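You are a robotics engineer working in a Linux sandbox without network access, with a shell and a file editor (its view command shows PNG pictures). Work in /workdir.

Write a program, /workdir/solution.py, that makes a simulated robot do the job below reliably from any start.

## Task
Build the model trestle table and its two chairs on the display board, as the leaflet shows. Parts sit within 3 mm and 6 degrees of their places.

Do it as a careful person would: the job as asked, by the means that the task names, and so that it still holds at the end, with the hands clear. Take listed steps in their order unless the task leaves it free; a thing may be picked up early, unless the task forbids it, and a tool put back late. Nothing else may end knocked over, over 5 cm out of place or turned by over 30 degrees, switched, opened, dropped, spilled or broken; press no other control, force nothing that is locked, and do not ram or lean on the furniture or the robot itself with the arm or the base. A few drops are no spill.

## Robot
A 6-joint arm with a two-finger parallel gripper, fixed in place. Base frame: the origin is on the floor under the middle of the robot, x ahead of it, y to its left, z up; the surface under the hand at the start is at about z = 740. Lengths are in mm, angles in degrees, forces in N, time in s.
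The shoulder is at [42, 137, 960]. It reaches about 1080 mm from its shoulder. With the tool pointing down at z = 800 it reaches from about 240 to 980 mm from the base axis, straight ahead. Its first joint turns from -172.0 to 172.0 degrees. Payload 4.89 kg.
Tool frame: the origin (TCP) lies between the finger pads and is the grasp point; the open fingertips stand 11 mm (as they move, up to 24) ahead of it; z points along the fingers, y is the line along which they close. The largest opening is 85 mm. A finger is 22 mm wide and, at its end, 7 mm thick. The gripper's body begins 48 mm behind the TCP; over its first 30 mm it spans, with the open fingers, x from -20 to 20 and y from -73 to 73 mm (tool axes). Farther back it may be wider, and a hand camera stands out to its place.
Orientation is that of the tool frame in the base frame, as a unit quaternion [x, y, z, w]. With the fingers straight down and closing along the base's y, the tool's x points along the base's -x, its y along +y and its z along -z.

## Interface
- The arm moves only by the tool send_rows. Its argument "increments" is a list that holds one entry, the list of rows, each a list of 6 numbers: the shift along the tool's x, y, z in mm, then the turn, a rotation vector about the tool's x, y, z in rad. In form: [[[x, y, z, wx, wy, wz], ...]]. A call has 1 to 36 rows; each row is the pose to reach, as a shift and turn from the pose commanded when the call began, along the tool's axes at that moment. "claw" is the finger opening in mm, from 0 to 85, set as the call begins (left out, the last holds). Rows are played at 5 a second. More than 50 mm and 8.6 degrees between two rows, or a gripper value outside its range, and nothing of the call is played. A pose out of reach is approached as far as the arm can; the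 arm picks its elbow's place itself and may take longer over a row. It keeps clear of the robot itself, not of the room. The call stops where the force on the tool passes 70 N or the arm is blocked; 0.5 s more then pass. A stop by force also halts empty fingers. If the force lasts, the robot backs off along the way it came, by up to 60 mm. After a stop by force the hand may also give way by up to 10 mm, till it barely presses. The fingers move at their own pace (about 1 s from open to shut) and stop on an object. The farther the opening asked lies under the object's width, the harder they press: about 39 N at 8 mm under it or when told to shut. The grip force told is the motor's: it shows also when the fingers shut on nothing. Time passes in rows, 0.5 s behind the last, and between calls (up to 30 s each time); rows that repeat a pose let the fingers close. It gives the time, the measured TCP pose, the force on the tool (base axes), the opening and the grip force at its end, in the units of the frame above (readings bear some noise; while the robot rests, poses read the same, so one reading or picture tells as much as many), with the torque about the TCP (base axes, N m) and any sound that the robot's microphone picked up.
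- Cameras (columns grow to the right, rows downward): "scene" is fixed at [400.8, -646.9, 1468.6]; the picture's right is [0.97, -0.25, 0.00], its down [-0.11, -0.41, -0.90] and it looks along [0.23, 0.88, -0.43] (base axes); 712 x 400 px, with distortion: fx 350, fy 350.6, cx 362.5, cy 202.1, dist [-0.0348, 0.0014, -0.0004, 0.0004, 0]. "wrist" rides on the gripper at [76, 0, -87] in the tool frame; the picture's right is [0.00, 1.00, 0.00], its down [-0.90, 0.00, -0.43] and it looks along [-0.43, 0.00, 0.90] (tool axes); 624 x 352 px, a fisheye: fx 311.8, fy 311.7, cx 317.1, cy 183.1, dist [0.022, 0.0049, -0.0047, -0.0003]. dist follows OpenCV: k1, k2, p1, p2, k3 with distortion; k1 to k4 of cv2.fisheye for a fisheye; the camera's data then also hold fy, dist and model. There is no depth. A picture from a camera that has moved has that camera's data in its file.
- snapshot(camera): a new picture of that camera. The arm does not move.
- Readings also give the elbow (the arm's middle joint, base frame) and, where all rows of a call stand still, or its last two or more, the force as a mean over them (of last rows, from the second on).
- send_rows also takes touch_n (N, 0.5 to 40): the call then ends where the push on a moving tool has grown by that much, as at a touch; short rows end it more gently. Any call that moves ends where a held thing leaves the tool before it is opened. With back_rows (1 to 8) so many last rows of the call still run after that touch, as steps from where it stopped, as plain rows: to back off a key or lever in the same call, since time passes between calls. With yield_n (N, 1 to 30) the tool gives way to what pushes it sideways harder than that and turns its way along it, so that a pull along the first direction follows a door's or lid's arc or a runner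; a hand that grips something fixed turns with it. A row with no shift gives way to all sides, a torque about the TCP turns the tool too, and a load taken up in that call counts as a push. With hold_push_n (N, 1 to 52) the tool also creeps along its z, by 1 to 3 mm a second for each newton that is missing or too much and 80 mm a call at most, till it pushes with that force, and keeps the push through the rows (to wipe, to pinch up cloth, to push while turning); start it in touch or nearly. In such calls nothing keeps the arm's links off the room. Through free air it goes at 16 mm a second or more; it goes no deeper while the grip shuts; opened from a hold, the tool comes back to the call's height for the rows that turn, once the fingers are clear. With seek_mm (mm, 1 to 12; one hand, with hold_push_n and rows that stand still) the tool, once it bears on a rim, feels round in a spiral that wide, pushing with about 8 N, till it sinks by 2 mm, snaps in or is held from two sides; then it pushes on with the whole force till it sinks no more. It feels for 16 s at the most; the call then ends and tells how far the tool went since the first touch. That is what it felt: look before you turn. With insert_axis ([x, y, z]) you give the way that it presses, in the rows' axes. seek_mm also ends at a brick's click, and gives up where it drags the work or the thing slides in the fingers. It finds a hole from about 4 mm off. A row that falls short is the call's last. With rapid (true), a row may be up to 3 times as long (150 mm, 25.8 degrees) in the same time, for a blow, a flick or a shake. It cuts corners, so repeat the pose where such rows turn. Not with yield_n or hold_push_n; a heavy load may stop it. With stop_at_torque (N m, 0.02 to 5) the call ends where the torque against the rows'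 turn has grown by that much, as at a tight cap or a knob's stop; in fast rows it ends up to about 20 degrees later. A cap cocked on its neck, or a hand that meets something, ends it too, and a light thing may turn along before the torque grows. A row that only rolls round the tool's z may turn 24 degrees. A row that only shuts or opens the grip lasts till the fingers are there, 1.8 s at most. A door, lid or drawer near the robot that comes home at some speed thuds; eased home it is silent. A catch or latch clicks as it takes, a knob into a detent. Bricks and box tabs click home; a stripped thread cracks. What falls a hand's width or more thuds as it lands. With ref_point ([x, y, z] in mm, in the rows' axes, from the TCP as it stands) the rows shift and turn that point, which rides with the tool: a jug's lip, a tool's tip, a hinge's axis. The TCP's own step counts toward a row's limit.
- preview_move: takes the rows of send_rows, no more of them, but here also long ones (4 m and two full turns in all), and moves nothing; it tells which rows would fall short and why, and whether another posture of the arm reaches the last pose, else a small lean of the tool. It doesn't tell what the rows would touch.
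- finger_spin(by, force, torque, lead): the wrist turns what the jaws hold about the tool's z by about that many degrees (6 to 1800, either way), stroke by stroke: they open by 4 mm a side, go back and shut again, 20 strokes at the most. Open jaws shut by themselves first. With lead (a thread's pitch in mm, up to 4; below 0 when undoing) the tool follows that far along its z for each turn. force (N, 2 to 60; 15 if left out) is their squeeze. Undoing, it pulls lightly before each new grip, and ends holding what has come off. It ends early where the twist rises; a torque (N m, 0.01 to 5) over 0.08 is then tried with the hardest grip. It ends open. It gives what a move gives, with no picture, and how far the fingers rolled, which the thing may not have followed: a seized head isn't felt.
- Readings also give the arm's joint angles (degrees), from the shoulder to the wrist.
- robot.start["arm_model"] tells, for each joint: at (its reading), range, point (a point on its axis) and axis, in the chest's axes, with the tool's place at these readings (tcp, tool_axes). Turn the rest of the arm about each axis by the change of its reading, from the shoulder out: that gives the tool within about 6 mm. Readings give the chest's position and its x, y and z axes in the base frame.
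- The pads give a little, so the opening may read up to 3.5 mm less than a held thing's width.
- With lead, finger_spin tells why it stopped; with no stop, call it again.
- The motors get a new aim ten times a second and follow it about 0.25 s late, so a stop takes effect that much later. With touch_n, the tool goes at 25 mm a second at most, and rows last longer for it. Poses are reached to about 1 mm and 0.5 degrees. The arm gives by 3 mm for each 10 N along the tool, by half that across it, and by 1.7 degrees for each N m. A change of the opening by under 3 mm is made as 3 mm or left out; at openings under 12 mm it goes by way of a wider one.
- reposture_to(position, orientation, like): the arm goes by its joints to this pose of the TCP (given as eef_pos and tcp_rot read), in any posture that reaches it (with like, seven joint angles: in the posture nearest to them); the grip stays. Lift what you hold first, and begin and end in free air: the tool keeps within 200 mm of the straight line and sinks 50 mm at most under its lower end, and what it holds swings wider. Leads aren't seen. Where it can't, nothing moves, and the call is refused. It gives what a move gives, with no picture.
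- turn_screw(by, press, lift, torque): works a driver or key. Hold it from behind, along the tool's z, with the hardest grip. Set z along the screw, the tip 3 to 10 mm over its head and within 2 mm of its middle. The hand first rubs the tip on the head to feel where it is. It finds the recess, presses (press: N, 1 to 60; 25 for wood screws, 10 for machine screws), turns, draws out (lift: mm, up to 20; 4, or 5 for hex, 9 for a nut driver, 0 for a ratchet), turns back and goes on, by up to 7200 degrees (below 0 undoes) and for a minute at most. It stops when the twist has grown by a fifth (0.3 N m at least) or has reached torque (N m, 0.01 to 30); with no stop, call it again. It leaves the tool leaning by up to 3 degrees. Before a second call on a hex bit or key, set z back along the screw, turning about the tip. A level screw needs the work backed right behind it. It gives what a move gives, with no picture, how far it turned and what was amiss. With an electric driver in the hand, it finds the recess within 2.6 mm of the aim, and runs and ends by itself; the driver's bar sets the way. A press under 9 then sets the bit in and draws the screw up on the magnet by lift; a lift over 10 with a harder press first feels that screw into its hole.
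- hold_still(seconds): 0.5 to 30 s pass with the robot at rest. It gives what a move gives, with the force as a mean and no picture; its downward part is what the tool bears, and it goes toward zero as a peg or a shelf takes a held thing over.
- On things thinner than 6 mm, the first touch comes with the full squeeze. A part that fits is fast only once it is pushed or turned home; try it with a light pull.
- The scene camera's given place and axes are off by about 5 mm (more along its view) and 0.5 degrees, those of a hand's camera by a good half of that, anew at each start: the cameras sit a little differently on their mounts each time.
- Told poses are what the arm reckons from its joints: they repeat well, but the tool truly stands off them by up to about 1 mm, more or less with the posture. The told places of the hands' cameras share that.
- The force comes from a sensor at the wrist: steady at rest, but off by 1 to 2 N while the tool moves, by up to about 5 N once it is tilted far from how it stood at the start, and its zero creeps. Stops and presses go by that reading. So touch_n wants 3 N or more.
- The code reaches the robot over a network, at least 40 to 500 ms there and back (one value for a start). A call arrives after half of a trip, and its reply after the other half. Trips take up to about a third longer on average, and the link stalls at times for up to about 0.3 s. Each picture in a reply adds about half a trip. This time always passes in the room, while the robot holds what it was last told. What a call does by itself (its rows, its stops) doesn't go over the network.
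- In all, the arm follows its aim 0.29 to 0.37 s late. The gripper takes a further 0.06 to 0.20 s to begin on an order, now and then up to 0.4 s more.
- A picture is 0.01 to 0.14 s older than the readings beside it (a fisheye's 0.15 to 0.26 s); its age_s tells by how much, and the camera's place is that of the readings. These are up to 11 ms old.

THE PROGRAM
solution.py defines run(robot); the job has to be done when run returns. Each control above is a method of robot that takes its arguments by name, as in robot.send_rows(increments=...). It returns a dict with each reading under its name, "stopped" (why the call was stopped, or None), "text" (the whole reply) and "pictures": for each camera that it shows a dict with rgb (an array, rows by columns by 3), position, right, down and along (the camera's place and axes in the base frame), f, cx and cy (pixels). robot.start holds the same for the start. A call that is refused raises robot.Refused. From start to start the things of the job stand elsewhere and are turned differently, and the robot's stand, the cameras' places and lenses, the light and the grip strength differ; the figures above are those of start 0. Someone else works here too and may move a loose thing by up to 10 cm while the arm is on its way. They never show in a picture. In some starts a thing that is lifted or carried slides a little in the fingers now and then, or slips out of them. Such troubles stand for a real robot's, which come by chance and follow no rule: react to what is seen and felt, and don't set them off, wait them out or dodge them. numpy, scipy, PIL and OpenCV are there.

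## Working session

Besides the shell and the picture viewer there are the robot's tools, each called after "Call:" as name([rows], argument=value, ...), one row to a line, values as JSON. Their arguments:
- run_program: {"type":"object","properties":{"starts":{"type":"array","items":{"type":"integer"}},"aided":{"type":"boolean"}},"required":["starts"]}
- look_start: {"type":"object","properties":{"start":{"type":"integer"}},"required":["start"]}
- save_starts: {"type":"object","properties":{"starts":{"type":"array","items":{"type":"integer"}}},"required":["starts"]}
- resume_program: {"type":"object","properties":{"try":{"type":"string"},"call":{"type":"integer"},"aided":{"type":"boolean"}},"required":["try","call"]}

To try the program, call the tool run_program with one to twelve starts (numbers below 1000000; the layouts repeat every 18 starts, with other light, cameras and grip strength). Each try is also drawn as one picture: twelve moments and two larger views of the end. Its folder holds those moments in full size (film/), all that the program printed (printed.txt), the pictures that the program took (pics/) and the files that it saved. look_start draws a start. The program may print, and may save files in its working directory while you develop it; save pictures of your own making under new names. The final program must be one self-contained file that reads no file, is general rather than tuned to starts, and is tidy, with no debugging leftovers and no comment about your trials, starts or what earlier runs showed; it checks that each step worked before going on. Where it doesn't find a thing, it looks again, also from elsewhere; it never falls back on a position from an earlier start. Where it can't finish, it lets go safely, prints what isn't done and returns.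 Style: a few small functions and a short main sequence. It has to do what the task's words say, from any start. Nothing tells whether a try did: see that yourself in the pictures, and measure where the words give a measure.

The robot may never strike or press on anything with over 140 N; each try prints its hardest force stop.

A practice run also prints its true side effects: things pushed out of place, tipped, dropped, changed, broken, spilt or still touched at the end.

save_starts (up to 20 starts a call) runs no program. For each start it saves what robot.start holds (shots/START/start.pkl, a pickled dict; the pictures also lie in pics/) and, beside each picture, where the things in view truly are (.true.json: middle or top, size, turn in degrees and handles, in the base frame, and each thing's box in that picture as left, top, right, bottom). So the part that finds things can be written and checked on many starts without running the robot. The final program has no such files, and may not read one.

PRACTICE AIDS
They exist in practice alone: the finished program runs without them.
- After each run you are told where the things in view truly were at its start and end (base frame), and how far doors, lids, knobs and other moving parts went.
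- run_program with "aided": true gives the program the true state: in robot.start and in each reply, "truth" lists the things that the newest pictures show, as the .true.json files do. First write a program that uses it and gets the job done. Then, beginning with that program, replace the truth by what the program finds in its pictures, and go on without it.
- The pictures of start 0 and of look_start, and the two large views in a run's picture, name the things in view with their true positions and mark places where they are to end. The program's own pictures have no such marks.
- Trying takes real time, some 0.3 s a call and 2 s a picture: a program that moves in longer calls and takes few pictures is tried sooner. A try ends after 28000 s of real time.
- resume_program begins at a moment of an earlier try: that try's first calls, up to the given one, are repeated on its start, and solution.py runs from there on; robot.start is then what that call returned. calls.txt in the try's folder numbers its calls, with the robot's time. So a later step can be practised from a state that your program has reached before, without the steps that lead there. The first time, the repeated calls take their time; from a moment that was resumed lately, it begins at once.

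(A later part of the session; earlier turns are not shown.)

```bash
cd /workdir && cat src/65_scene*
```

```text
# ---------------------------------------------------------------- the bench and what lies on it

PITCH = 2.5
PLAN = grid((-720, -440), (720, 440), PITCH)    # the bench's plane round the board, in the board's frame


@dataclass(eq=False)
class Part:
    kind: str
    pose: np.ndarray
    score: float = 0.0
    built: bool = False

    @property
    def shape(self):
        return SHAPES[self.kind]

    @property
    def middle(self):
        return apply(self.pose, self.shape.middle)

    @property
    def toppled(self):
        return tilt(self.pose) > 30


def mosaic(views, points, image_of):
    """The median, over the views that see them, of an image's values at a grid of points."""
    layers = [np.ma.array(values, mask=np.broadcast_to(~view.sees(points).T, values.T.shape).T)
              for view in views for values in [view.sample(image_of(view), points)]]
    return np.ma.median(np.ma.stack(layers), 0).filled(np.nan)


def longest_run(flags):
    """The first and last index of the longest run of true flags."""
    gaps = np.r_[-1, np.flatnonzero(~flags), len(flags)]
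    k = np.diff(gaps).argmax()
    return gaps[k] + 1, gaps[k + 1] - 1


def redness(hues):
    """Above zero for the kit's wood and leather; the hues are counted from the bench's."""
    return hues @ [1, 0.3] - 0.055


class Scene:
    """The board, the bench's outline, the leaflet and its steps, the parts, and what else the fingers have met."""

    def __init__(self, board, views, steps):
        self.board, self.steps, self.parts, self.fixtures, self.bumps = board, steps, [], [(BOARD, board)], []
        hues = mosaic(views, apply(board, PLAN), lambda view: view.hues)
        beside = (abs(PLAN[..., :2]) < [450, 220]).all(2) & (hues[..., 1] < -0.2)
        views[0].camera.tint = np.median(hues[beside], 0)
        hues -= views[0].camera.tint
        front, back = longest_run((redness(hues) > 0).mean(1) < 0.6)
        left, right = longest_run((abs(hues[front:back]) < [0.05, 0.09]).all(2).mean(0) > 0.08)
        self.low, self.high = PLAN[front, left + 8, :2], PLAN[back, right - 9, :2]
        on_bench = ((PLAN[..., :2] > self.low + 8) & (PLAN[..., :2] < self.high - 8)).all(2)
        self.add_leaflet(on_bench & (hues[..., 1] > 0.22) & (abs(PLAN[..., :2]) > BOARD.high[:2] + 20).any(2))

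    def add_leaflet(self, white):
        """It stands behind the board and leans back from its lower edge."""
        white = cv2.morphologyEx(np.uint8(white), cv2.MORPH_OPEN, np.ones((5, 5)))
        labels = cv2.connectedComponents(white)[1]
        sizes = np.bincount(labels.ravel(), white.ravel())
        if sizes.max() > 1500:
            points = PLAN[labels == sizes.argmax()]
            left, right = (points[np.argmin(points @ [0.45 * side, 1, 0])] for side in (1, -1))
            self.fixtures.append((LEAFLET, self.board @ shift(*(left + right) / 2) @ turn(Z, heading(right - left))))

    def bodies(self, *without):
        return self.fixtures + [(part.shape, part.pose) for part in self.parts if part not in without]

    def loose(self, kind=None):
        return [part for part in self.parts if not part.built and kind in (None, part.kind)]

    def lacking(self):
        """The kinds of which not all parts are known."""
        return [kind for kind, count in COUNTS.items() if sum(part.kind == kind for part in self.parts) < count]

    def wood(self, view):
        """For each pixel 1 where it shows a part, -1 where it doesn't, and 0 where colour can't tell."""
        if view.wood is None:
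            frame = grid(self.low, self.high + 1, 4)
            outline = np.vstack([frame[0], frame[:, -1], frame[-1, ::-1], frame[::-1, 0]])
            known = cv2.fillPoly(0 * view.clear, [np.int32(view.pixels(apply(self.board, outline)))], 1) & view.clear
            known &= 1 - view.cover([apply(pose, shape.corners[[0, 1, 2, 3, -4, -3, -2, -1]])
                                     for shape, pose in self.fixtures if shape is LEAFLET])
            hues = view.hues - view.camera.tint
            glare = (hues[..., 1] > 0.15) & (redness(hues) < 0.02) & (view.cover([apply(self.board, BOARD.rings[0])]) == 0)
            view.wood = np.float32(np.tanh(redness(hues) / 0.025) * known * ~glare)
        return view.wood


# ---------------------------------------------------------------- finding parts

VOXEL = 3.0


def interior(kind):
    """Random points in the wood of a part."""
    shape = SHAPES[kind]
    points = np.random.default_rng(0).uniform(shape.low, shape.high, (1000, 3))
    return points[shape.distance(points)[:, shape.tones == WOOD].min(1) < -0.5]


def probes(kind, pose):
    """Forty points in the wood of a part at this pose, then forty in the air beside them."""
    random, inside = np.random.default_rng(0), apply(pose, interior(kind)[:40])
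    points = inside[random.integers(40, size=1500)] + random.uniform(-20, 20, (1500, 3)) * [1, 1, 0]
    corners = apply(pose, SHAPES[kind].corners)
    distance = np.maximum(corners.min(0) - points, points - corners.max(0))[:, :2].max(1)
    return np.vstack([inside, points[(distance > 4.5) & (distance < 9)][:40]])


def resting(kind, rotation, level=0.0):
    """The pose of a part turned so, with its middle over the origin and its lowest corner at this level."""
    shape = SHAPES[kind]
    return shift(*-apply(rotation, shape.middle)[:2], level - apply(rotation, shape.corners)[:, 2].min()) @ rotation


def occupancy(scene, views, low, high):
    """Voxels over a rectangle of the bench: toward 1 where all views show wood, toward -1 where any doesn't."""
    volume, masks = [], []
    for view in views:
        size = 2 * int(7 * view.focal[0] / (view.eye[2] - BENCH_Z)) + 1
        disc = cv2.getStructuringElement(cv2.MORPH_ELLIPSE, (size, size))
        sure = np.float32(cv2.blur(scene.wood(view), (3, 3)) > 0.5)
        whole = cv2.morphologyEx(cv2.dilate(sure, np.ones((3, 3))), cv2.MORPH_CLOSE, disc)
        masks.append(np.where(scene.wood(view), 0.6 * sure + 1.4 * whole - 1, 0))
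    for z in np.arange(0, 84, VOXEL):
        points = apply(scene.board, grid(low, high, VOXEL, z))
        values = np.array([view.sample(mask, points) for view, mask in zip(views, masks)])
        volume.append(np.clip(np.minimum(values, 2 * values).sum(0) / ((values != 0).sum(0) + 0.1), -1, 1))
    return np.float32(volume)


def guesses(scene, views, low, high, kinds):
    """Parts, in each way that they can lie, where their wood fills occupied voxels and has free ones round it."""
    volume = occupancy(scene, views, low, high)
    _, rows, columns = volume.shape
    occupied = [np.flatnonzero(layer > 0) for layer in volume]
    for kind in kinds:
        for (rotation, oddness), level in product(RESTS[kind], LEVELS[kind]):
            rest = resting(kind, rotation, level)
            points = probes(kind, rest)
            best, yaws = np.zeros((2, rows * columns), np.float32)
            for yaw in np.linspace(0, 180, int(np.hypot(*points.T[:2]).max() * 0.6), endpoint=False):
                cells = np.int32(np.round(apply(turn(Z, yaw), points) / VOXEL))
                offsets = cells @ [1, columns, rows * columns]
                places = occupied[cells[0, 2]] - cells[0, :2] @ [1, columns]
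                places = places[(places >= 0) & (places < best.size)]
                places = places[volume.take(places[:, None] + offsets[1:9], mode='clip').sum(1) > 0]
                values = volume.take(places[:, None] + offsets, mode='clip').reshape(-1, 2, 40)
                scores = (values.sum(2) / (0.75 * (values != 0).sum(2) + 10)) @ [1, -1]
                better = scores > best[places]
                best[places[better]], yaws[places[better]] = scores[better], yaw
            peaks = best == cv2.dilate(best.reshape(rows, columns), np.ones((9, 9))).ravel()
            for place in np.flatnonzero(peaks & (best > 1.0)):
                spot = shift(*low + VOXEL * np.array([place % columns, place // columns]))
                yield Part(kind, scene.board @ spot @ turn(Z, yaws[place]) @ rest, best[place] - oddness)


def likeness(scene, part, views, others):
    """The area (mm2) of unexplained wood, holes and pale pegs that the part accounts for, and its whole area."""
    gain, area, pitch = 0.0, 0.0, 2.5 if part.kind == 'plank' else 1.4
    for view in views:
        sight = unit(part.middle - view.eye)
        across = unit(np.cross(part.pose[:3, 0] + 1e-6, sight))
        axes = np.array([np.cross(sight, across), across, sight])
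        corners = (apply(part.pose, part.shape.corners) - view.eye) @ axes.T
        distance = corners[:, 2].mean()
        corners *= distance / corners[:, 2:]
        rays = unit(grid(corners.min(0), corners.max(0), pitch, distance).reshape(-1, 3) @ axes)
        depth, tone, _ = cast([(part.shape, part.pose)], view.eye, rays)
        rays, depth, tone = (a[tone != BENCH] for a in (rays, depth, tone))
        other_depth, other_tone, _ = cast(others, view.eye, rays)
        wood, grey = (view.sample(image, view.eye + rays) for image in (scene.wood(view), view.grey))
        shown = (depth < other_depth) & (wood != 0)
        if (shown & (tone == WOOD)).any():
            darkness = np.log((np.median(grey[shown & (tone == WOOD)]) + 5) / (grey + 5))
            wood = np.where(other_tone == WOOD, np.minimum(wood, 0.2), wood)
            peg, hole = np.maximum(wood, 0) * (-12 * darkness.clip(-0.4, 0) - 1), 8 * darkness.clip(0, 0.8) - 2.2
            worth = np.select([tone == PALE, tone == HOLE], [peg, hole], wood)
            gain, area = gain + worth[shown].sum(), area + shown.sum()
    return np.array([gain, area]) * pitch ** 2 / len(views)


def nearest_views(views, point, count=4):
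    return sorted((view for view in views if view.sees(point)), key=lambda view: np.linalg.norm(view.eye - point))[:count]


def nearby(bodies, part, reach=70):
    """The bodies that come so close to the part."""
    span = np.linalg.norm(part.shape.high - part.shape.middle) + reach
    return [(shape, pose) for shape, pose in bodies if box_distance(shape, pose, part.middle) < span]


def box_distance(shape, pose, points):
    local = apply(inv(pose), points)
    return np.maximum(shape.low - local, local - shape.high).max(-1)


def best_fit(scene, rivals, views, others, least=0.25, sharp=0.33):
    """Of several readings of one thing the one that the pictures bear out best, fitted; None if none does."""
    others, fits, tried = nearby(others, rivals[0]), [], []
    gains = np.array([likeness(scene, part, views, others)[0] for part in rivals])
    for rival in [rivals[k] for k in np.argsort(-gains) if gains[k] > max(200 * least, 0.25 * gains.max())]:
        if len(tried) == 7 or tried.count(rival.kind) == 2:
            continue
        tried.append(rival.kind)
        pose, quality = refine(rival.shape, rival.pose, views, (4, 4, 4, 4, 6, 6), others, (6, 3))
        for flip in [np.eye(4)] + LOOKALIKES.get(rival.kind, []) * int(quality > 0.25):
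            if rival.kind in BARS and tilt(pose @ flip) > 150:
                continue
            twin = Part(rival.kind, *refine(rival.shape, pose @ flip, views, (2, 2, 2, 4, 4, 4), others, (4, 3)))
            gain, area = likeness(scene, twin, views, others)
            print('     ', twin.kind, round(tilt(twin.pose)), round(rival.score, 2), round(gain), round(area), round(twin.score, 2)) if DEBUG else 0  #DBG
            if gain > least * max(600, area) and twin.score > sharp:
                fits.append((gain * twin.score, twin))
    return max(fits, key=lambda fit: fit[0], default=(0, None))[1]


def detect(scene, views, low, high, kinds, others):
    """The parts that the views show within a rectangle of the bench, apart from the others that are known."""
    pool, found = sorted(guesses(scene, views, low, high, kinds), key=lambda part: -part.score), []
    middles = np.array([part.middle for part in pool]).reshape(-1, 3)
    covers = np.array([covered(part.shape, part.pose, middles) for part in pool])
    left = np.ones(len(pool), bool)
    for shape, pose in others:
        left &= ~covered(shape, pose, middles) | (shape is BOARD)
    while left.any():
        lead = left.argmax()
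        rivals = [pool[k] for k in np.flatnonzero(left & (covers[lead] | covers[:, lead]))]
        rivals = [part for k, part in enumerate(rivals) if sum(part.kind == ahead.kind for ahead in rivals[:k]) < 3]
        near = nearest_views(views, middles[lead])
        part = best_fit(scene, rivals, near, others + [(part.shape, part.pose) for part in found]) if near else None
        print('  ->', part and (part.kind, part.middle.round())) if DEBUG else 0  #DBG
        found += [part] if part else []
        left &= ~(covered(part.shape, part.pose, middles) if part else covers[lead])
        left[lead] = False
    return found


def covered(shape, pose, points):
    """Which points lie in, over or under a body's box."""
    return box_distance(shape, pose, points * [1, 1, 0] + apply(pose, shape.middle) * Z) < 5


def settled(scene, part, views):
    """The part's pose, squared up with the bench, the board or a rack if it lies there as good as flat."""
    heights, rests = apply(part.pose, part.shape.corners)[:, 2], []
    levels = (DECK,) if covered(BOARD, scene.board, part.middle) else LEVELS[part.kind]
    for (rotation, _), level in product(RESTS[part.kind], levels):
        yaw = heading((part.pose @ inv(rotation))[:3, 0])
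        rests.append(shift(*part.middle[:2], BENCH_Z) @ turn(Z, yaw) @ resting(part.kind, rotation, level))
    misses = [abs(apply(rest, part.shape.corners)[:, 2] - heights).max() for rest in rests]
    dbg('settle', min(misses), tilt(part.pose), heights.min() - BENCH_Z)  #DBG
    if min(misses) > 5:
        return part.pose
    others = nearby(scene.bodies(part), part)
    return refine(part.shape, rests[np.argmin(misses)], views, (2, 2, 0.01, 0.01, 0.01, 3), others, (4, 3))[0]


def offset(shape, a, b):
    """How far a shape's corners lie apart, at most, between two poses."""
    return np.linalg.norm(apply(a - b, shape.corners), axis=1).max()


def close(shape, goal, pose, proud):
    """Whether a pose is as good as the goal, if it may stand so much higher or lower."""
    pose = shift(z=np.clip(goal[2, 3] - pose[2, 3], -proud, proud)) @ pose
    distance, angle = gap(goal, pose)
    return distance < 2.6 and angle < 4.5 + 1.3 * proud and offset(shape, goal, pose) < 4 + proud / 2


def track(scene, part, views):
    """Fit a loose part anew; tells whether it is still there."""
    fit = best_fit(scene, [part], views, scene.bodies(part), 0.1, np.clip(0.8 * part.score, 0.25, 0.33))
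    if fit:
        part.pose, part.score = fit.pose, fit.score
        part.pose = settled(scene, part, views)
    return bool(fit)


def complete(scene, views, low, high):
    """Add the parts that are missing from the scene, as far as the views show them within a rectangle."""
    for _ in range(2):
        found = detect(scene, views, low, high, scene.lacking(), scene.bodies())
        for part in sorted(found, key=lambda part: -part.score):
            scene.parts += [part] * (part.kind in scene.lacking())
        if all(part in scene.parts for part in found) or not scene.lacking():
            break
```

```bash
cd /workdir && cat src/70_plan*
```

```text
# ---------------------------------------------------------------- choosing a grip

STANDOFF = 40.0         # how far back from a grip the hand stops to look
RELEASE = 7.0           # how much wider than a part the fingers open to let it go


class Relief:
    """How high things stand on the bench, on a 1 mm grid, widened by several safety margins."""
    MARGINS = (2, 4, 9, 20)
    LOW, SIZE = np.array([-900, -600]), np.array([1800, 1200])

    def __init__(self, scene, bodies):
        self.to_grid = shift(*-self.LOW) @ inv(scene.board)
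        top = np.full(self.SIZE[::-1], 300, np.float32)
        for beyond, height in ((130, 70), (50, 0)):
            (left, _), (right, back) = np.int32([scene.low - self.LOW - beyond, scene.high - self.LOW + beyond])
            top[:back - beyond, max(left, 0):right] = height
        solids = [apply(self.to_grid @ pose, corners) for shape, pose in bodies for corners in shape.rings]
        for corners in sorted(solids, key=lambda corners: corners[:, 2].max()):
            cv2.fillConvexPoly(top, cv2.convexHull(np.int32(16 * corners[:, :2])), max(0.0, corners[:, 2].max()), shift=4)
        self.layers = np.array([cv2.dilate(top, np.ones((2 * margin - 1,) * 2)) for margin in self.MARGINS])

    def rise(self, pose, points, margin):
        """How far the points must be raised to be clear; margin is an index, for all of them or for each."""
        points = apply(self.to_grid @ pose, points)
        x, y = np.clip(np.int32(points[:, :2] + 0.5), 0, self.SIZE - 1).T
        return (self.layers[margin, y, x] - points[:, 2] + 3 * (margin > 0)).max()

    def clears(self, tool, points=np.zeros((0, 3))):
        """Whether the arm, and these points of the tool frame, are well clear of everything."""
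        return self.rise(np.eye(4), np.vstack([forearm(tool), apply(tool, points)]), 3) < -12


@lru_cache(maxsize=None)
def sweep(shut, opening):
    """Points of the hand as it comes in open and shuts, and the margin that each needs."""
    points = np.vstack([hand_shape(shut).points] + [hand_shape(opening).points - back * Z for back in (0, 15, STANDOFF)])
    points = points[points[:, 2] > -260]
    return points, np.int32(points[:, 2] < -30) + (points[:, 2] < -75)


@dataclass
class Plan:
    grip: np.ndarray           # the tool in the part's frame, once the fingers are shut
    approach: np.ndarray       # the same before they shut; closing squares up a part that they meet askew
    width: float               # the part's width between the fingers
    span: float                # the room that it takes there before
    cost: float
    opening: float = 0.0
    goal: np.ndarray = None    # where the part goes
    short: float = 0.0         # how far above that the fingers have to let go


def grips(part, skews):
    """All the ways to take the part as it lies, whether or not there is room; one that has fallen over also by a corner."""
    asides, least, bonus = ((0, -7, 7), 25, 40) if part.toppled and part.kind not in BARS else ((0,), 45, 0)
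    for axis, middle, size, cost in HANDLES[part.kind]:
        closing, size = np.eye(3)[axis], np.array(size)
        face = np.array(list(product(np.linspace(-0.45, 0.45, 10), repeat=3))) * size * (1 - closing)
        for angle, skew in product(range(0, 360, 5), skews):
            ahead = apply(turn(closing, angle), Y if axis == 2 else -Z)
            if (part.pose[:3, :3] @ ahead)[2] > -0.5:
                continue
            across, extent = np.cross(closing, ahead), min(abs(ahead) @ size / 2, 16)
            askew = shift(*middle) @ turn(part.pose[2, :3], skew) @ shift(*-np.array(middle))
            span = (size[axis] + 30 * np.sin(np.radians(abs(skew)))) / np.cos(np.radians(skew))
            bites = np.arange(3 - extent, extent + 2.1 * (abs(ahead).max() < 0.99), 1.0 if extent < 7 else 2.0)
            for bite, aside in product(bites, asides):
                area = np.mean((abs(face @ across - aside) < 11) & (face @ ahead < bite)) * size.prod() / size[axis]
                for side in BOTH * int(area > least):
                    grip = shift(*middle + ahead * (bite - tip_reach(size[axis])) + across * aside)
                    grip[:3, :3] = np.transpose([side * across, side * closing, ahead])
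                    yield Plan(grip, askew @ grip, size[axis], span, cost + 250 / (area + bonus) + abs(skew) / 4 + abs(aside) / 14)


def strain(tools, lift):
    """A cost for the arm's posture at these poses and so far above them; infinite out of reach."""
    (low, roll), (high, _) = posture(tools), posture(shift(z=lift) @ tools)
    lean = np.degrees(np.arccos(np.clip(-tools[..., 2, 2], -1, 1)))
    cost = lean / 20 + (lean / 50) ** 2 + (roll / 130) ** 2 + np.maximum(0, low - 795) / 15
    return np.where((np.maximum(low, high) > 812) | (low < 300) | (abs(roll) > 150), np.inf, cost)


def room_to_take(part, plan, relief):
    """How wide the fingers can open for this grip, and a cost if that is tight; None if they don't fit."""
    tool = part.pose @ plan.approach
    for play in (14, 8) * int(relief.clears(tool)):
        opening = min(85, plan.span + play)
        points, margin = sweep(round(plan.width), round(opening))
        if relief.rise(tool, points, margin) < -1.2:
            return opening, (play < 14) + 0.7 * (relief.rise(tool, points, margin + 1) > 3)
    return None


def plan_move(part, goals, relief, spare=0.0, skews=(0,)):
    """The best grip for one of the goals (pose, cost), with the fingers stopping up to spare mm short; or None."""
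    plans, best = list(grips(part, skews)), None
    if not plans or not goals:
        return None
    costs = np.array([plan.cost for plan in plans]) + strain(part.pose @ np.array([plan.approach for plan in plans]), 20)
    tools = np.array([goal for goal, _ in goals]) @ np.array([plan.grip for plan in plans])[:, None]
    costs = costs[:, None] + strain(tools, SINK[part.kind] + 20) + [cost for _, cost in goals]
    room = lru_cache(maxsize=None)(lambda k: room_to_take(part, plans[k], relief))
    for cost, k, g in sorted((costs[k, g], k, g) for k in range(len(plans)) for g in np.argsort(costs[k])[:2]):
        if cost >= (best.cost if best else np.inf):
            break
        points, margin = sweep(round(plans[k].width), round(plans[k].span + RELEASE))
        short = max(0.0, relief.rise(tools[k, g], points, margin) + 1)
        if short <= spare and room(k) and relief.clears(tools[k, g]):
            cost += room(k)[1] + 0.15 * short + 0.5 * (relief.rise(tools[k, g], points, margin + 1) > 3 + short)
            if not best or cost < best.cost:
                best = replace(plans[k], cost=cost, opening=room(k)[0], goal=goals[g][0], short=short)
    return best


def surroundings(scene, part, *without, also=()):
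    """The relief of all but this part; a part that lies raised has its rack under and beside it."""
    corners = apply(inv(scene.board) @ part.pose, part.shape.corners)
    low, high = corners.min(0), corners.max(0)
    rack = Shape(block(*(low + high)[:2] / 2, 0, *(high - low)[:2] + 40, np.clip(low[2], 1, 12)), pitch=50)
    return Relief(scene, scene.bodies(part, *without) + scene.bumps + [(rack, scene.board)] * int(low[2] > 2) + list(also))


def plan_step(scene, part, *without):
    """The best move of a part to the next place for its kind; None if there is none."""
    step = next(step for step in scene.steps if step.kind == part.kind and not step.part)
    goals = [(goal, 0) for goal in step.goals(scene.board, step.cant)]
    return plan_move(part, goals, surroundings(scene, part, *without), 5 if step.cant else 0)


def effort(scene, part, *without, also=()):
    """What it costs to take a part at all."""
    plan = plan_move(part, [(part.pose, 0)], surroundings(scene, part, *without, also=also), np.inf)
    return plan.cost if plan else np.inf


def neighbours(scene, part, point):
    """The other loose parts round a point, nearest first."""
    distances = {other: box_distance(other.shape, other.pose, point) for other in scene.loose() if other is not part}
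    return sorted((other for other in distances if distances[other] < 150), key=distances.get)


def shut_in(scene, part, goal):
    """The loose parts that would be much harder to take once this part stands at its goal."""
    return [other for other in neighbours(scene, part, goal[:3, 3])
            if effort(scene, other, part, also=[(part.shape, goal)]) > effort(scene, other) + 4]


def in_the_way(scene, step):
    """The loose parts that lie on a step's place."""
    goal = step.goal(scene.board)
    return [part for part in scene.loose() if covered(SHAPES[step.kind], goal, apply(part.pose, part.shape.points)).any()]


# ---------------------------------------------------------------- free places on the bench

def clearance(scene, views):
    """For each point of the bench's plan, how far the bare bench reaches round it."""
    roughness = mosaic(views, apply(scene.board, PLAN), lambda view: view.roughness)
    inside = ((PLAN[..., :2] > scene.low) & (PLAN[..., :2] < scene.high)).all(2)
    bare = inside & (roughness < np.nanpercentile(roughness[inside], 25) + 0.08)
    bare &= (abs(PLAN[..., :2]) > BOARD.high[:2] + 15).any(2)
    return cv2.distanceTransform(np.uint8(bare), cv2.DIST_L2, 5) * PITCH


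def free_places(scene, kind, rotation, room):
    """For each heading the best bare place (pose, cost) for a part that is turned so."""
    spots, places = PLAN[::6, ::6][room[::6, ::6] > 15], []
    far = np.linalg.norm(apply(scene.board, spots)[:, :2] - SHOULDER[:2], axis=1)
    for yaw in range(0, 360, 30):
        rest = turn(Z, yaw) @ resting(kind, rotation)
        cells = np.int32((spots[:, None] + apply(rest, SHAPES[kind].points[::4]) - PLAN[0, 0]) / PITCH)
        free = room[cells[..., 1].clip(0, len(room) - 1), cells[..., 0].clip(0, room.shape[1] - 1)].min(1)
        costs = 40 / (free.clip(0, 50) + 5) + ((far - 600) / 200) ** 2 + np.where(free < 3, np.inf, 0)
        if len(costs) and np.isfinite(costs.min()):
            places.append((scene.board @ shift(*spots[costs.argmin()]) @ rest, costs.min()))
    return places


def plan_aside(scene, part, room):
    """A move to a bare place from which the part is easy to build in, or at least lies nearer to upright."""
    def sequel(pose):
        plan = plan_step(scene, replace(part, pose=pose), part)
        unsteady = part.kind == 'splat' and tilt(pose) < 45
        return (plan.cost if plan else 20 + tilt(pose) / 10) + 20 * unsteady

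    choices = [[(pose, cost + sequel(pose)) for pose, cost in free_places(scene, part.kind, rotation, room)]
               for rotation, oddness in RESTS[part.kind] if not oddness or 45 < tilt(rotation) < min(tilt(part.pose) + 20, 100)]
    if part.kind in BARS and tilt(part.pose) > 45:
        choices += [[(pose, cost + 8) for pose, cost in free_places(scene, part.kind, turn(X, 48 * side), room)] for side in BOTH]
    relief = surroundings(scene, part)
    for skews in ((0,), (-24, -12, 12, 24)):
        plans = [plan for places in choices for plan in [plan_move(part, places, relief, 3, skews)] if plan]
        if plans:
            return min(plans, key=lambda plan: plan.cost)
    return None


# ---------------------------------------------------------------- the leaflet's steps

@dataclass(eq=False)
class Step:
    """One part's place: on the board or one earlier part, or else across two earlier parts."""
    kind: str
    offset: np.ndarray
    on: tuple = ()
    cant: float = 0.0       # it goes in rolled by so much, which lifts the inner finger off its neighbour
    part: Part = None

    def goal(self, board):
        """The pose for the part, from where the parts under it truly stand."""
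        poses = [(step.part.pose if step.part else step.goal(board)) @ self.offset for step in self.on] or [board @ self.offset]
        if len(poses) == 1:
            return shift(*poses[0][:3, 3]) @ turn(Z, heading(poses[0][:3, 0]))
        goal, length = (poses[0] + poses[1]) / 2, unit((poses[1] - poses[0])[:3, 3])
        width = unit(np.cross(goal[:3, 2], length))
        goal[:3, :3] = np.transpose([length, width, np.cross(length, width)])
        return goal

    def goals(self, board, cant):
        """The goal each way round that fits, rolled by cant."""
        return [self.goal(board) @ turn(X, cant) @ turn(Z, flip) for flip in ((0,) if self.kind == 'frame' else (0, 180))]

    def goal_near(self, board, pose, cant=0.0):
        """The goal that is turned the same way round as this pose."""
        return min(self.goals(board, cant), key=lambda goal: gap(goal, pose)[1])


def leaflet_steps():
    def each(kind, offset, under):
        return [Step(kind, offset, (step,)) for step in under]

    frames = [Step('frame', shift(58 * side, 74.8, DECK - 5)) for side in BOTH]
    splats = each('splat', shift(0, 21.15, 49), frames)
    feet = [Step('foot', shift(78 * side, TABLE_Y, DECK) @ turn(Z, 90)) for side in BOTH]
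    lowers = each('lower', shift(z=12), feet)
    uppers = each('upper', shift(z=38.8), lowers)
    bearers = each('bearer', shift(z=29.7), uppers)
    return (frames + each('seat', shift(0, -3.95, 53.5), frames) + splats + each('crest', shift(z=57.5), splats)
            + feet + lowers + [Step('stretcher', shift(z=29.8), tuple(lowers))] + uppers + bearers
            + [Step('plank', shift(46.2 * k, 0, 8.9), tuple(bearers), -8 * k) for k in (0, 1, -1)])
```

```bash
cd /workdir && cat src/80_hands* src/90_main*
```

```text
# ---------------------------------------------------------------- looking, taking and putting

FINGERTIP = Shape(block(0, 0, 0, 18, 6, 1))
TRIALS = ((0, 0), (0, 0), (1.3, 0), (-1.3, 0), (0, 1.2), (0, -1.2), (2.6, 0), (-2.6, 0))   # mm off the aim, to feel for a joint


class Worker:
    """The arm at the bench, with what it knows of the scene and what it holds."""

    def __init__(self, arm, scene):
        self.arm, self.scene, self.surveys = arm, scene, 0
        self.held = None                       # the part in the fingers
        self.grasp = self.first_grasp = None   # its pose in the tool frame, now and as it was gripped
        self.bite, self.origin = 0.0, None     # its width between the fingers, and where it was taken from
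        self.doubted = np.zeros(3)             # where a part last seemed to be gone; found there again, it is believed

    def load(self, opening):
        """Points of the hand and of what it holds, in the tool frame."""
        points = hand_shape(round(opening)).points
        return np.vstack([points, apply(self.grasp, self.held.shape.points)]) if self.held else points

    def go(self, goal, opening=None):
        """Travel to a pose, over everything that stands on the way; the fingers take the opening up there."""
        relief = Relief(self.scene, self.scene.bodies(self.held))
        points = np.vstack([self.load(self.arm.width), self.load(opening or self.arm.width)])
        hang = max(pose[2, 3] - apply(pose, points)[:, 2].min() for pose in (self.arm.pose, goal))
        for height in BENCH_Z + hang + np.arange(50, 330, 10):
            if all(relief.clears(pose, points) for pose in crossing(self.arm.pose, goal, height)):
                break
        return self.arm.travel(goal, height, opening)

    # Looking

    def look_at_board(self):
        """A picture, with the arm's own small error taken out by means of the board in it."""
        view = self.arm.look()
        if self.held:
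            self.held.pose = view.tool @ self.grasp
        board, quality = refine(BOARD, self.scene.board, [view], (1, 1, 0.7, 0.1, 0.1, 0.2), self.scene.bodies()[1:], (4, 3),
                                shift(*view.tool[:3, 3]))
        view.fix = self.scene.board @ inv(board)
        dbg('fix', tw(inv(view.tool) @ view.fix @ view.tool), quality)  #DBG
        return view

    def views_of(self, part, distance=None):
        """Two pictures of a part's place from different sides, where least stands in the way."""
        distance = distance or max(210, 1.1 * np.linalg.norm(part.shape.high - part.shape.low))
        others, options, views = self.scene.bodies(part), [], []
        relief, points = Relief(self.scene, others), apply(part.pose, part.shape.points[::5])
        for swing in (-60, 60, -90, 90, -30, 30):
            for farther in range(0, 200, 20):
                tool = vantage(part.middle, bearing(part.middle) + swing, distance + farther, -4)
                if relief.clears(tool, hand_shape(85).points):
                    break
            eye = apply(tool, MOUNT[:3, 3])
            hidden = cast(others, eye, unit(points - eye))[0] < np.linalg.norm(points - eye, axis=1) - 1
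            options.append((hidden.mean() + farther / 300 + abs(abs(swing) - 60) / 200, swing, tool))
        pairs = [(a, b) for a, b in product(options, options) if b[1] - a[1] >= 90]
        for _, _, tool in min(pairs, key=lambda pair: pair[0][0] + pair[1][0]):
            self.go(tool, 85)
            views.append(self.look_at_board() if covered(BOARD, self.scene.board, part.middle) else self.arm.look())
        return views

    def inspect(self, part):
        """Measure a loose part from close by, and tell whether it is there; if not, search for it."""
        before = part.pose  #DBG
        if track(self.scene, part, self.views_of(part)):
            dbg('inspect', part.kind, tw(inv(before) @ part.pose), part.score, 'z', part.pose[2, 3] - BENCH_Z, 'tilt', tilt(part.pose))  #DBG
            return True
        print(f'the {part.kind} is not where it was seen')
        self.search(part)
        return False

    def search(self, part):
        """Forget a part, and look for it round about its last place."""
        part.pose = shift(z=BENCH_Z + 20 - part.middle[2]) @ part.pose
        views, centre = self.views_of(part, 340), apply(inv(self.scene.board), part.middle)[:2]
        self.scene.parts.remove(part)
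        self.scene.bumps.clear()
        self.gather(views, np.maximum(centre - 230, self.scene.low), np.minimum(centre + 230, self.scene.high))

    def gather(self, views, low, high):
        """Add the lacking parts that the views show; wood that is left over then is looked at from close by."""
        scene = self.scene
        complete(scene, views, low, high)
        for centre, spots in islice(heaps(stray_wood(scene, views, low, high)), 3):
            near = nearest_views(views, centre)
            if scene.lacking() and near:
                closer = self.views_of(fallen(scene, near, spots))
                part = fallen(scene, closer + near[:2], spots)
                found = track(scene, part, closer)
                dbg('stray', centre, len(spots), part.kind, part.middle, tilt(part.pose), part.score, found)  #DBG
                scene.parts += [part] * found

    def survey(self):
        """Pictures of the whole bench, each time from other places."""
        self.surveys += 1
        self.go(withdrawn(self.arm.pose, BENCH_Z + 230), 85)
        return survey(self.arm, self.scene.board, (0, 50, -50)[self.surveys % 3])

    def measure_held(self, view, margin):
        """Fit the held part in the fingers; a slide is believed if it fits better by the margin. Tells whether it shows."""
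        part, tool, others = self.held, view.fix @ view.tool, self.scene.bodies(self.held)
        pads = tool @ shift(z=tip_reach(self.bite) - 8)
        note('held', self, view)  #DBG

        def slid(drop, angle):
            guess = pads @ shift(*-drop * tool[2, :3] * [1, 0, 1]) @ turn(Y, angle) @ inv(pads) @ tool @ self.first_grasp
            return refine(part.shape, guess, [view], (0.6, 0.4, 1, 0.5, 2, 0.5), others, (5, 3), pads)

        pose, quality = refine(part.shape, tool @ self.grasp, [view], (0.8, 0.6, 0.12, 0.7, 0.8, 0.7), others, (5, 3), pads)
        angles = (0,) if part.kind == 'seat' else range(-8, 9, 4)   # a held seat shows too few edges to tell its tilt
        other, better = max((slid(*start) for start in product((0.5, 2.5, 4.5, 7), angles)), key=lambda fit: fit[1])
        dbg('held', tw(inv(tool) @ pose @ inv(self.grasp)), quality, 'loose', tw(inv(pads) @ other @ inv(self.first_grasp) @ inv(tool) @ pads)[[0, 2, 4]], better)  #DBG
        if better > quality + margin:
            dbg('SLID', tw(inv(pads) @ other @ inv(self.first_grasp) @ inv(tool) @ pads), quality, better)  #DBG
            pose, quality = other, better
        self.grasp, part.pose = inv(tool) @ pose, pose
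        return quality > 0.1

    def follow(self, step, views):
        """Fit the parts that a step builds on; the bearers rock on their trestles, and the planks with them."""
        scene = self.scene
        for part in (under.part for under in step.on):
            rock = 2.0 if part.kind == 'bearer' else 0.05
            pose, quality = refine(part.shape, part.pose, views, (0.3, 0.3, 0.05 + rock / 10, 0.05, rock, 0.4),
                                   scene.bodies(part), (4, 3), part.pose @ shift(z=-16 * rock))
            dbg('under', part.kind, tw(inv(part.pose) @ pose), quality, 'tilt', tilt(pose))  #DBG
            if quality > 0.35:
                part.pose = pose
        for plank in (other for other in scene.steps if other.kind == 'plank' and other.part):
            plank.part.pose = plank.goal(scene.board)

    def aim(self, step, plan, margin=0.09):
        """Look, and tell the tool pose that puts the held part in its place; None if the part is lost."""
        view = self.look_at_board()
        if not self.holding() or not self.measure_held(view, margin):
            return None
        self.follow(step, [view])
        return inv(view.fix) @ step.goal_near(self.scene.board, plan.goal, step.cant) @ inv(self.grasp)

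    def sits(self, step, part, views, proud=0.0):
        """Whether a part that was let go sits in its place, or in its joint no more than proud above it."""
        self.follow(step, views)
        goal, others = step.goal_near(self.scene.board, part.pose), self.scene.bodies(part)
        slack = np.array([0.7, 0.7, 0.7, 1, 1, 1]) * len(views)
        part.pose, quality = max((refine(part.shape, guess, views, slack, others, (6, 3)) for guess in (part.pose, goal)),
                                 key=lambda fit: fit[1])
        home, as_good = refine(part.shape, goal, views, (0.2, 0.2, 0.1, 0.2, 0.2, 0.2), others, (3,))
        dbg('verify', tw(inv(goal) @ part.pose), quality, 'offset', offset(part.shape, goal, part.pose), 'home', as_good, offset(part.shape, goal, home))  #DBG
        if not close(part.shape, goal, part.pose, proud) and as_good > 0.85 * quality:
            part.pose = home
        if quality < 0.25 or not close(part.shape, goal, part.pose, proud):
            return False
        part.pose = shift(*part.pose[:2, 3], goal[2, 3]) @ turn(Z, heading(part.pose[:3, 0]))
        part.pose = part.pose @ inv(goal) @ step.goal(self.scene.board)
        return True

    # Handling

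    def holding(self):
        return self.held is not None and self.arm.width > self.bite - 3.5

    def reach_in(self, part, plan):
        """Bring the open fingers round a part; tells whether it was still there and nothing was in the way."""
        arm, scene = self.arm, self.scene
        self.go(part.pose @ plan.approach @ shift(z=-STANDOFF), plan.opening)
        pose, quality = refine(part.shape, part.pose, [arm.look()], (1.5, 1.5, 0.1, 0.1, 0.1, 1.5), scene.bodies(part), (6, 3))
        dbg('pregrasp', tw(inv(part.pose) @ pose), quality)  #DBG
        if quality > 0.4 * part.score and gap(pose, part.pose)[0] < 3:
            part.pose = pose
        elif np.linalg.norm(part.middle - self.doubted) > 3:
            print(f'the {part.kind} is not between the fingers')
            self.doubted = part.middle
            self.search(part)
            return False
        tool = part.pose @ plan.approach
        arm.move(tool, step=4, rest=1, touch_n=4)
        dbg('down', tw(inv(tool) @ arm.pose), arm.force, arm.stopped)  #DBG
        if gap(arm.pose, tool)[0] < 2.5:
            return True
        print(f'the fingers met something beside the {part.kind}')
        if arm.stopped:
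            scene.bumps += [(FINGERTIP, arm.pose @ shift(0, side * (plan.opening / 2 + 4), tip_reach(plan.opening))) for side in BOTH]
        arm.move(tool @ shift(z=-STANDOFF), step=10)
        return False

    def take(self, part, plan):
        """Grip a part and lift it; tells whether it is in the fingers."""
        arm = self.arm
        if not self.reach_in(part, plan):
            return False
        arm.grip(max(0, plan.width - 10))
        dbg('grip', plan.width, arm.width, arm.reply['gripper_force'], arm.force)  #DBG
        error = untwist(inv(arm.pose) @ part.pose @ plan.approach)
        self.grasp = self.first_grasp = twist(error * [1, 0, 1, 0, 1, 0]) @ inv(plan.grip)
        self.held, self.bite, self.origin = part, plan.width, part.pose
        note('ref', self)  #DBG
        if self.holding() and arm.width < plan.span + 3.5 and arm.move(withdrawn(arm.pose, arm.pose[2, 3] + 20), step=5):
            self.scene.bumps.clear()
            return True
        print(f'the {part.kind} was not gripped as planned')
        self.let_go(plan.opening - plan.width)
        self.search(part)
        return False

    def let_go(self, play=RELEASE):
        """Open the fingers so much wider than the part, and draw them back."""
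        self.arm.grip(min(85, self.bite + play))
        self.held.pose, self.held = self.arm.pose @ self.grasp, None
        self.arm.move(withdrawn(self.arm.pose @ shift(z=-STANDOFF), 0), step=10, rest=2)

    def set_down(self, pose):
        """Stand the held part at a free place, or search for it if it has fallen from the fingers."""
        part, tool = self.held, pose @ inv(self.grasp)
        if self.holding() and self.go(shift(z=25) @ tool):
            self.arm.move(shift(z=-3) @ tool, step=2.5, rest=1, touch_n=4)
        lost = not self.holding()
        dbg('set down', tw(inv(tool) @ self.arm.pose), (self.arm.stopped or '')[:60], 'lost' if lost else '')  #DBG
        self.let_go()
        if lost:
            print(f'the {part.kind} has slipped from the fingers')
            self.search(part)

    def put_back(self):
        self.set_down(self.origin)

    def lower(self, step, tool, short):
        """Lower the held part into its joint by touch; tells whether it went down all the way."""
        arm, sink, up = self.arm, SINK[step.kind], step.goal(self.scene.board)[:3, 2]
        end = shift(*up * (short - (1 if short else 2.5))) @ tool
        arm.move(shift(*up * (sink + 1.5)) @ tool, end, step=1.5, rest=1, touch_n=5)
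        dbg('insert', 'err', tw(inv(tool) @ arm.pose), arm.force, arm.reply['ft_torque'], (arm.stopped or '')[11:40], arm.reply.get('sound'))  #DBG
        if self.holding() and short + 1.5 < arm.pose[2, 3] - tool[2, 3] < sink - 3:
            arm.move(end, step=1, rest=1, touch_n=12)
            dbg('harder', 'err', tw(inv(tool) @ arm.pose), arm.force, arm.reply['ft_torque'], (arm.stopped or '')[11:40], arm.reply.get('sound'))  #DBG
        return arm.pose[2, 3] - tool[2, 3] < short + 2

    def fit(self, step, plan):
        """Carry the held part over its place and work it into its joint; tells whether it is in."""
        arm, sink = self.arm, SINK[step.kind]
        if not self.go(shift(z=sink + 20) @ plan.goal @ inv(self.grasp)):
            return False
        tool = self.aim(step, plan)
        for trial, (x, y) in enumerate(TRIALS):
            if tool is None or not arm.move(shift(z=max(0, tool[2, 3] + sink + 2 - arm.pose[2, 3])) @ arm.pose,
                                            shift(z=sink + 5) @ tool, step=5, rest=2):
                return False
            tool = self.aim(step, plan, 0.03 if trial == 1 else 0.09)
            if tool is not None and self.lower(step, shift(*x * np.cross(Z, tool[:3, 1]) + y * tool[:3, 1]) @ tool, plan.short):
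                tool = self.aim(step, plan, 0.15)
                dbg('in?', tool is not None and offset(self.held.shape, arm.pose @ self.grasp, shift(z=plan.short) @ tool @ self.grasp))  #DBG
                if tool is not None and offset(self.held.shape, arm.pose @ self.grasp, shift(z=plan.short) @ tool @ self.grasp) < 3.5:
                    return True
        return False

    def press(self, bearer):
        """Push both outer planks down on a bearer, one with each fingertip; that also levels the table's top."""
        point, yaw = bearer.pose[:3, 3] + (2 * 8.9 + tip_reach(85)) * Z, heading(bearer.pose[:3, 1])
        tool = min((pointing(point, yaw + turned) for turned in (0, 180)), key=lambda pose: strain(pose, 20))
        self.go(shift(z=12) @ tool, 85)
        self.arm.move(shift(z=-4) @ tool, step=1, rest=1, touch_n=8)
        dbg('pressed', tw(inv(tool) @ self.arm.pose), self.arm.width, (self.arm.stopped or '')[:18])  #DBG
        self.arm.move(withdrawn(tool, tool[2, 3] + STANDOFF), step=10)

    def square(self, splat):
        """Close the fingers round the top of a chair's back, which tips it upright if it leans in its holes."""
        point, yaw = apply(splat.pose, [0, 0, 51 + tip_reach(9)]), heading(splat.pose[:3, 0])
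        tool = min((pointing(point, yaw + turned) for turned in (0, 180)), key=lambda pose: strain(pose, 20))
        self.go(shift(z=38) @ tool, 40)
        if self.arm.move(tool, step=4, rest=1, touch_n=4):
            self.arm.grip(9.5)
            dbg('squared', tw(inv(tool) @ self.arm.pose), self.arm.width, self.arm.force)  #DBG
            self.arm.grip(26)
        self.arm.move(withdrawn(tool, tool[2, 3] + STANDOFF), step=10)


# ---------------------------------------------------------------- the job

def set_up(arm, steps):
    """Find the board, calibrate the camera on it, and find the parts; gives the worker for that scene."""
    board = find_board(arm)
    board = shift(*board[:2, 3], BENCH_Z) @ turn(Z, heading(board[:3, 0]))
    near = circle_board(arm, board)
    board = calibrate(arm.camera, board, near, (20, 10, 5, 3))
    wide = survey(arm, board)
    scene = Scene(calibrate(arm.camera, board, near + wide, (5, 3)), wide, steps)
    worker = Worker(arm, scene)
    worker.gather(wide, scene.low, scene.high)
    return worker


def choose(worker, kind):
    """The loose part of this kind that is easiest to build in; the whole bench is searched anew if none is known."""
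    scene = worker.scene
    for _ in range(3):
        if scene.loose(kind):
            plans = {part: plan_step(scene, part) for part in scene.loose(kind)}
            return min(plans, key=lambda part: plans[part].cost if plans[part] else np.inf)
        views, scene.parts = worker.survey(), [part for part in scene.parts if part.built]
        worker.gather(views, scene.low, scene.high)
    raise Trouble(f'no {kind} was found')


def set_aside(worker, part):
    """Move a part to a better place or, if it can't be gripped, the neighbour that is in the way."""
    scene = worker.scene
    room = clearance(scene, worker.survey())
    blockers = (other for other in neighbours(scene, part, part.middle) if effort(scene, part, other) < np.inf)
    for mover in chain([part], blockers):
        if not worker.inspect(mover):
            return
        plan = plan_aside(scene, mover, room)
        if plan:
            dbg('aside', mover.kind, tw(plan.grip), plan.opening, plan.cost, 'to', apply(inv(scene.board), plan.goal[:3, 3]), tilt(plan.goal))  #DBG
            if worker.take(mover, plan):
                worker.set_down(plan.goal)
            return
    print(f'no way was found to move the {part.kind} aside')


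def place(worker, step, part, plan):
    """Take a part, fit it and let it go; tells whether it then sits in its place."""
    dbg('plan', step.kind, tw(plan.grip), plan.width, plan.opening, plan.cost, plan.short)  #DBG
    if not worker.take(part, plan):
        return False
    if not worker.fit(step, plan):
        worker.put_back()
        return False
    worker.let_go()
    return not step.cant and worker.sits(step, part, [worker.look_at_board()])


def build(worker, step):
    """Do one step of the leaflet, with several attempts if need be; gives the part that it has built in."""
    scene, detours = worker.scene, 0
    if len(step.on) == 2:
        worker.follow(step, worker.views_of(Part(step.kind, step.goal(scene.board))))
    for _ in range(10):
        if step.kind == 'crest':
            worker.square(step.on[0].part)
        blocking = in_the_way(scene, step)
        part = next((part for part in blocking if part.kind == step.kind), None)
        if part and worker.sits(step, part, worker.views_of(part), 5 if step.cant else 0):
            return part
        part = part or choose(worker, step.kind)
        blocking = [other for other in blocking if other is not part]
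        blocking += shut_in(scene, part, step.goal(scene.board)) if detours < 3 else []
        if blocking:
            detours += 1
            set_aside(worker, blocking[0])
        elif worker.inspect(part):
            plan = plan_step(scene, part)
            if plan is None or plan.cost > (6 if part.toppled else 10) + 5 * detours:
                detours += 1
                set_aside(worker, part)
            elif place(worker, step, part, plan):
                return part
    raise Trouble(f'the {step.kind} could not be fitted')


def firm_up(worker):
    """Press the outer planks home over each bearer, and set the chairs' backs upright."""
    steps, board = worker.scene.steps, worker.scene.board
    for step in [step for step in steps if step.kind == 'bearer']:
        step.part.pose = step.goal(board)
        worker.press(step.part)
    for step in [step for step in steps if step.kind == 'splat']:
        worker.square(step.part)


def review(worker, steps):
    """Look over the finished model; a topmost part that doesn't sit in its place counts as loose again."""
    for step in [step for step in steps if step.kind in ('seat', 'crest', 'plank')]:
        if not worker.sits(step, step.part, worker.views_of(step.part)):
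            print(f'a {step.kind} is not in its place')
            step.part.built, step.part = False, None


def run(robot):
    arm, steps, worker = Arm(robot), leaflet_steps(), None
    try:
        #FINAL worker = set_up(arm, steps)
        worker = resume(arm, steps) or set_up(arm, steps)  #DBG
        for _ in range(3):
            for step in [step for step in steps if not step.part]:
                checkpoint(worker, steps)  #DBG
                step.part = build(worker, step)
                step.part.built = True
            checkpoint(worker, steps)  #DBG
            firm_up(worker)
            review(worker, steps)
            if all(step.part for step in steps):
                break
    except (Trouble, robot.Refused) as trouble:
        print(f'stopped: {trouble}')
        if worker and worker.held:
            worker.put_back()
    arm.move(withdrawn(arm.pose, BENCH_Z + 300))
    flush()  #DBG
    missing = [step.kind for step in steps if not step.part]
    print('not built in: ' + ', '.join(missing) if missing else 'the table and both chairs are built')
```

```bash
cd /workdir && cat dev/dbg.py dev/inject.py dev/mk.py dev/ed.py dev/lg.sh; cat dev/t25.py; ls runs | tail -30
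```

```text
import pickle, os, time
DEBUG = 0
np.set_printoptions(precision=2, suppress=True, linewidth=200)
def tw(T): return untwist(T) * [1, 1, 1, 57.3, 57.3, 57.3]
CALLS = [0]
import builtins
LOG = [None]
def dbg(*a):
    builtins.print(f'[{CALLS[0]}]', *[round(float(x), 2) if isinstance(x, (float, np.floating)) else x for x in a], flush=True, file=LOG[0])
def print(*a, **k):
    builtins.print(*a, **k)
    if LOG[0]: dbg('>>>', *a)
class Counting:
    def __init__(self, robot): self._r = robot
    def __getattr__(self, name):
        f = getattr(self._r, name)
        if name in ('start', 'Refused'): return f
        def g(*a, **k):
            CALLS[0] += 1
            r = f(*a, **k)
            if name == 'snapshot' and r.get('truth') is not None: TRUTH[CALLS[0]] = r['truth']
            if name == 'send_rows' and r.get('stopped') and 'as much as was asked' not in r['stopped']: dbg('STOP', r['stopped'][:90])
            if name == 'send_rows' and 'leant' in r['text']: dbg('LEANT', [l for l in r['text'].splitlines() if 'leant' in l])
            if name == 'send_rows' and r.get('sound'): dbg('SOUND', r['sound'])
            return r
        return g
def state_of(worker, steps):
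    sc = worker.scene
    return dict(calls=CALLS[0], correction=worker.arm.camera.correction, tint=worker.arm.camera.tint, offset=worker.arm.offset,
                board=sc.board, low=sc.low, high=sc.high, leaflet=[p for s, p in sc.fixtures if s is LEAFLET],
                parts=[(p.kind, p.pose, p.score, p.built) for p in sc.parts],
                steps=[sc.parts.index(s.part) if s.part in sc.parts else None for s in steps])
STATES, NOTES, TRUTH = [], [], {}
def note(tag, worker, view=None):
    NOTES.append(dict(state_of(worker, worker.scene.steps), tag=tag, grasp=worker.grasp, bite=worker.bite, width=worker.arm.width,
                      held=worker.scene.parts.index(worker.held) if worker.held in worker.scene.parts else None, fix=view.fix if view else np.eye(4)))
def flush():
    pickle.dump(dict(notes=NOTES, truth=TRUTH), open('notes.pkl', 'wb'))
def checkpoint(worker, steps):
    STATES.append(state_of(worker, steps))
    pickle.dump(STATES, open('states.pkl', 'wb'))
    flush()
    dbg('=== step', sum(bool(s.part) for s in steps), 'cpu', round(time.process_time()))
def scene_of(st, steps):
    sc = Scene.__new__(Scene)
    sc.board, sc.low, sc.high = st['board'], st['low'], st['high']
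    sc.fixtures = [(BOARD, sc.board)] + [(LEAFLET, p) for p in st['leaflet']]
    sc.steps, sc.bumps = steps, []
    sc.parts = [Part(*p) for p in st['parts']]
    for s, k in zip(steps, st['steps']): s.part = None if k is None else sc.parts[k]
    return sc
RESUME = None
def resume(arm, steps):
    arm.robot = Counting(arm.robot)
    LOG[0] = open('log.txt', 'w')
    if RESUME is None: return None
    st = pickle.loads(RESUME)
    CALLS[0] = st['calls']
    arm.camera.correction, arm.camera.tint, arm.offset = st['correction'], st['tint'], st['offset']
    arm.read(arm.reply)
    return Worker(arm, scene_of(st, steps))

# practice only: open the fingers at a chance moment of the carry
FUSE, DROPPED, RNG = [None], set(), [None]
_move, _take, _let_go = Arm.move, Worker.take, Worker.let_go
def move(self, *poses, step=40.0, rest=0, **options):
    if FUSE[0] is not None and not options.get('touch_n'):
        path = [pose for a, b in zip((self.pose, *poses), poses) for pose in between(a, b, step)]
        if FUSE[0] < len(path):
            k, FUSE[0], w = FUSE[0], None, self.width
            if k: _move(self, *path[:k], step=step + 1)
            dbg('INJECT at', self.pose[:3, 3])
            _move(self, *path[k:k + 3], step=step + 1, claw=float(min(85, w + 6)))
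            self.grip(max(0, w - 10)); self.stopped = 'dropped'
            return False
        FUSE[0] -= len(path)
    return _move(self, *poses, step=step, rest=rest, **options)
def take(self, part, plan):
    if RNG[0] is None: RNG[0] = np.random.default_rng(int(self.arm.camera.correction[0, 3] * 1e6) % 100000)
    ok = _take(self, part, plan)
    n = sum(bool(s.part) for s in self.scene.steps)
    if ok and n not in DROPPED and RNG[0].random() < CHANCE:
        FUSE[0] = int(RNG[0].integers(1, 22)); DROPPED.add(n)
    return ok
def let_go(self, *a):
    FUSE[0] = None
    return _let_go(self, *a)
Arm.move, Worker.take, Worker.let_go = move, take, let_go
"""mk.py            -> debug build;  mk.py final -> stripped build;  mk.py RUN K -> debug build resuming at checkpoint K of RUN"""
import sys,glob,pickle,re
src=''.join(open(f).read() for f in sorted(glob.glob('/workdir/src/*.py')))
if sys.argv[1:]==['final']:
    src=''.join(l for l in src.splitlines(True) if not l.rstrip().endswith('#DBG'))
    src=re.sub(r'#FINAL ','',src)
else:
    src+=open('/workdir/dev/dbg.py').read()
    import os
    if os.environ.get('DROP'): src+=f'CHANCE = {float(os.environ["DROP"])}'+open('/workdir/dev/inject.py').read()
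    if len(sys.argv)>2:
        st=pickle.load(open(f'/workdir/runs/{sys.argv[1]}/states.pkl','rb'))[int(sys.argv[2])]
        src+=f'RESUME = {pickle.dumps(st)!r}\n'; print('resume at call',st['calls'])
compile(src,'solution.py','exec')
open('/workdir/solution.py','w').write(src)
def sub(path, old, new, count=1):
    path='/workdir/src/'+path if '/' not in path else path
    s=open(path).read(); assert old in s, (path, old); open(path,'w').write(s.replace(old,new,count))
def subdef(path, start, new, end=None):
    """replace from the line starting with `start` up to the next def at the same indent (or `end`)"""
    import re
    path='/workdir/src/'+path
    s=open(path).read(); a=s.index(start); ind=a-s.rfind('\n',0,a)-1; a-=ind
    if end: b=s.index(end,a+1)
    else:
        m=re.compile(r'\n+(?= {0,%d}\S)'%ind).search(s,a+ind+1); b=m.start()+1 if m else len(s)
    open(path,'w').write(s[:a]+new+s[b:])
#!/bin/bash
# lg.sh RUN : condensed log
f=/workdir/runs/$1/log.txt
grep -Ev "\] (fix|under|settle|held|pregrasp|down|grip|inspect|in\?) " $f | cut -c1-${2:-150}
from t12 import *
import lib; lib.dbg=lambda *a:0
def desc(p,pl):
    a,b=[round(tilt(q@turn(X,180))) for q in (p.pose@pl.approach,pl.goal@pl.grip)]
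    return f'c{pl.cost:.1f} w{pl.width:.0f} lean{a}/{b} s{pl.short:.1f}'
i=int(sys.argv[1]); kinds=sys.argv[2].split(',')
sc,views=scene_at(i,0); board=sc.board; room=clearance(sc,views[7:])
done=set()
for st in sc.steps:
    p=[p for p in sc.parts if p.kind==st.kind and not p.built][0]
    if st.kind in kinds and st.kind not in done:
        done.add(st.kind)
        for rot,odd in RESTS[st.kind]:
            if not odd: continue
            places=free_places(sc,st.kind,rot,room)
            for pose,_ in places[1::4]:
                p.pose=pose; out=[]; t=time.time()
                for det in range(4):
                    pl=plan_step(sc,p)
                    if pl and pl.cost<=10+5*det: out.append('FIT '+desc(p,pl)); break
                    pl=plan_aside(sc,p,room)
                    if not pl: out.append('NONE'); break
                    out.append(f'aside {desc(p,pl)} t{tilt(pl.goal):.0f}')
                    rest=min(RESTS[st.kind],key=lambda r:gap(turn(Z,0)@shift(*(r[0][2,:3]*100)),shift(*(pl.goal[2,:3]*100)))[0]-(25 if not r[1] else 0))[0]
                    p.pose=shift(*apply(pl.goal,p.shape.middle)[:2],740)@turn(Z,heading((pl.goal@inv(rest))[:3,0]))@resting(p.kind,rest)
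                print(st.kind,untwist(rot)[3:].round(1),round(time.time()-t),'; '.join(out),flush=True)
    p.pose=st.goal(board); p.built=True; st.part=p
018_start23
018_start25
018_start26
018_start27
018_start29
018_start30
018_start31
018_start32
018_start34
018_start35
019_start35
020_start36
020_start38
020_start39
020_start40
020_start42
020_start45
020_start46
020_start47
020_start49
020_start50
020_start51
020_start52
021_start36
022_start54
022_start57
022_start59
022_start64
022_start67
022_start69
```

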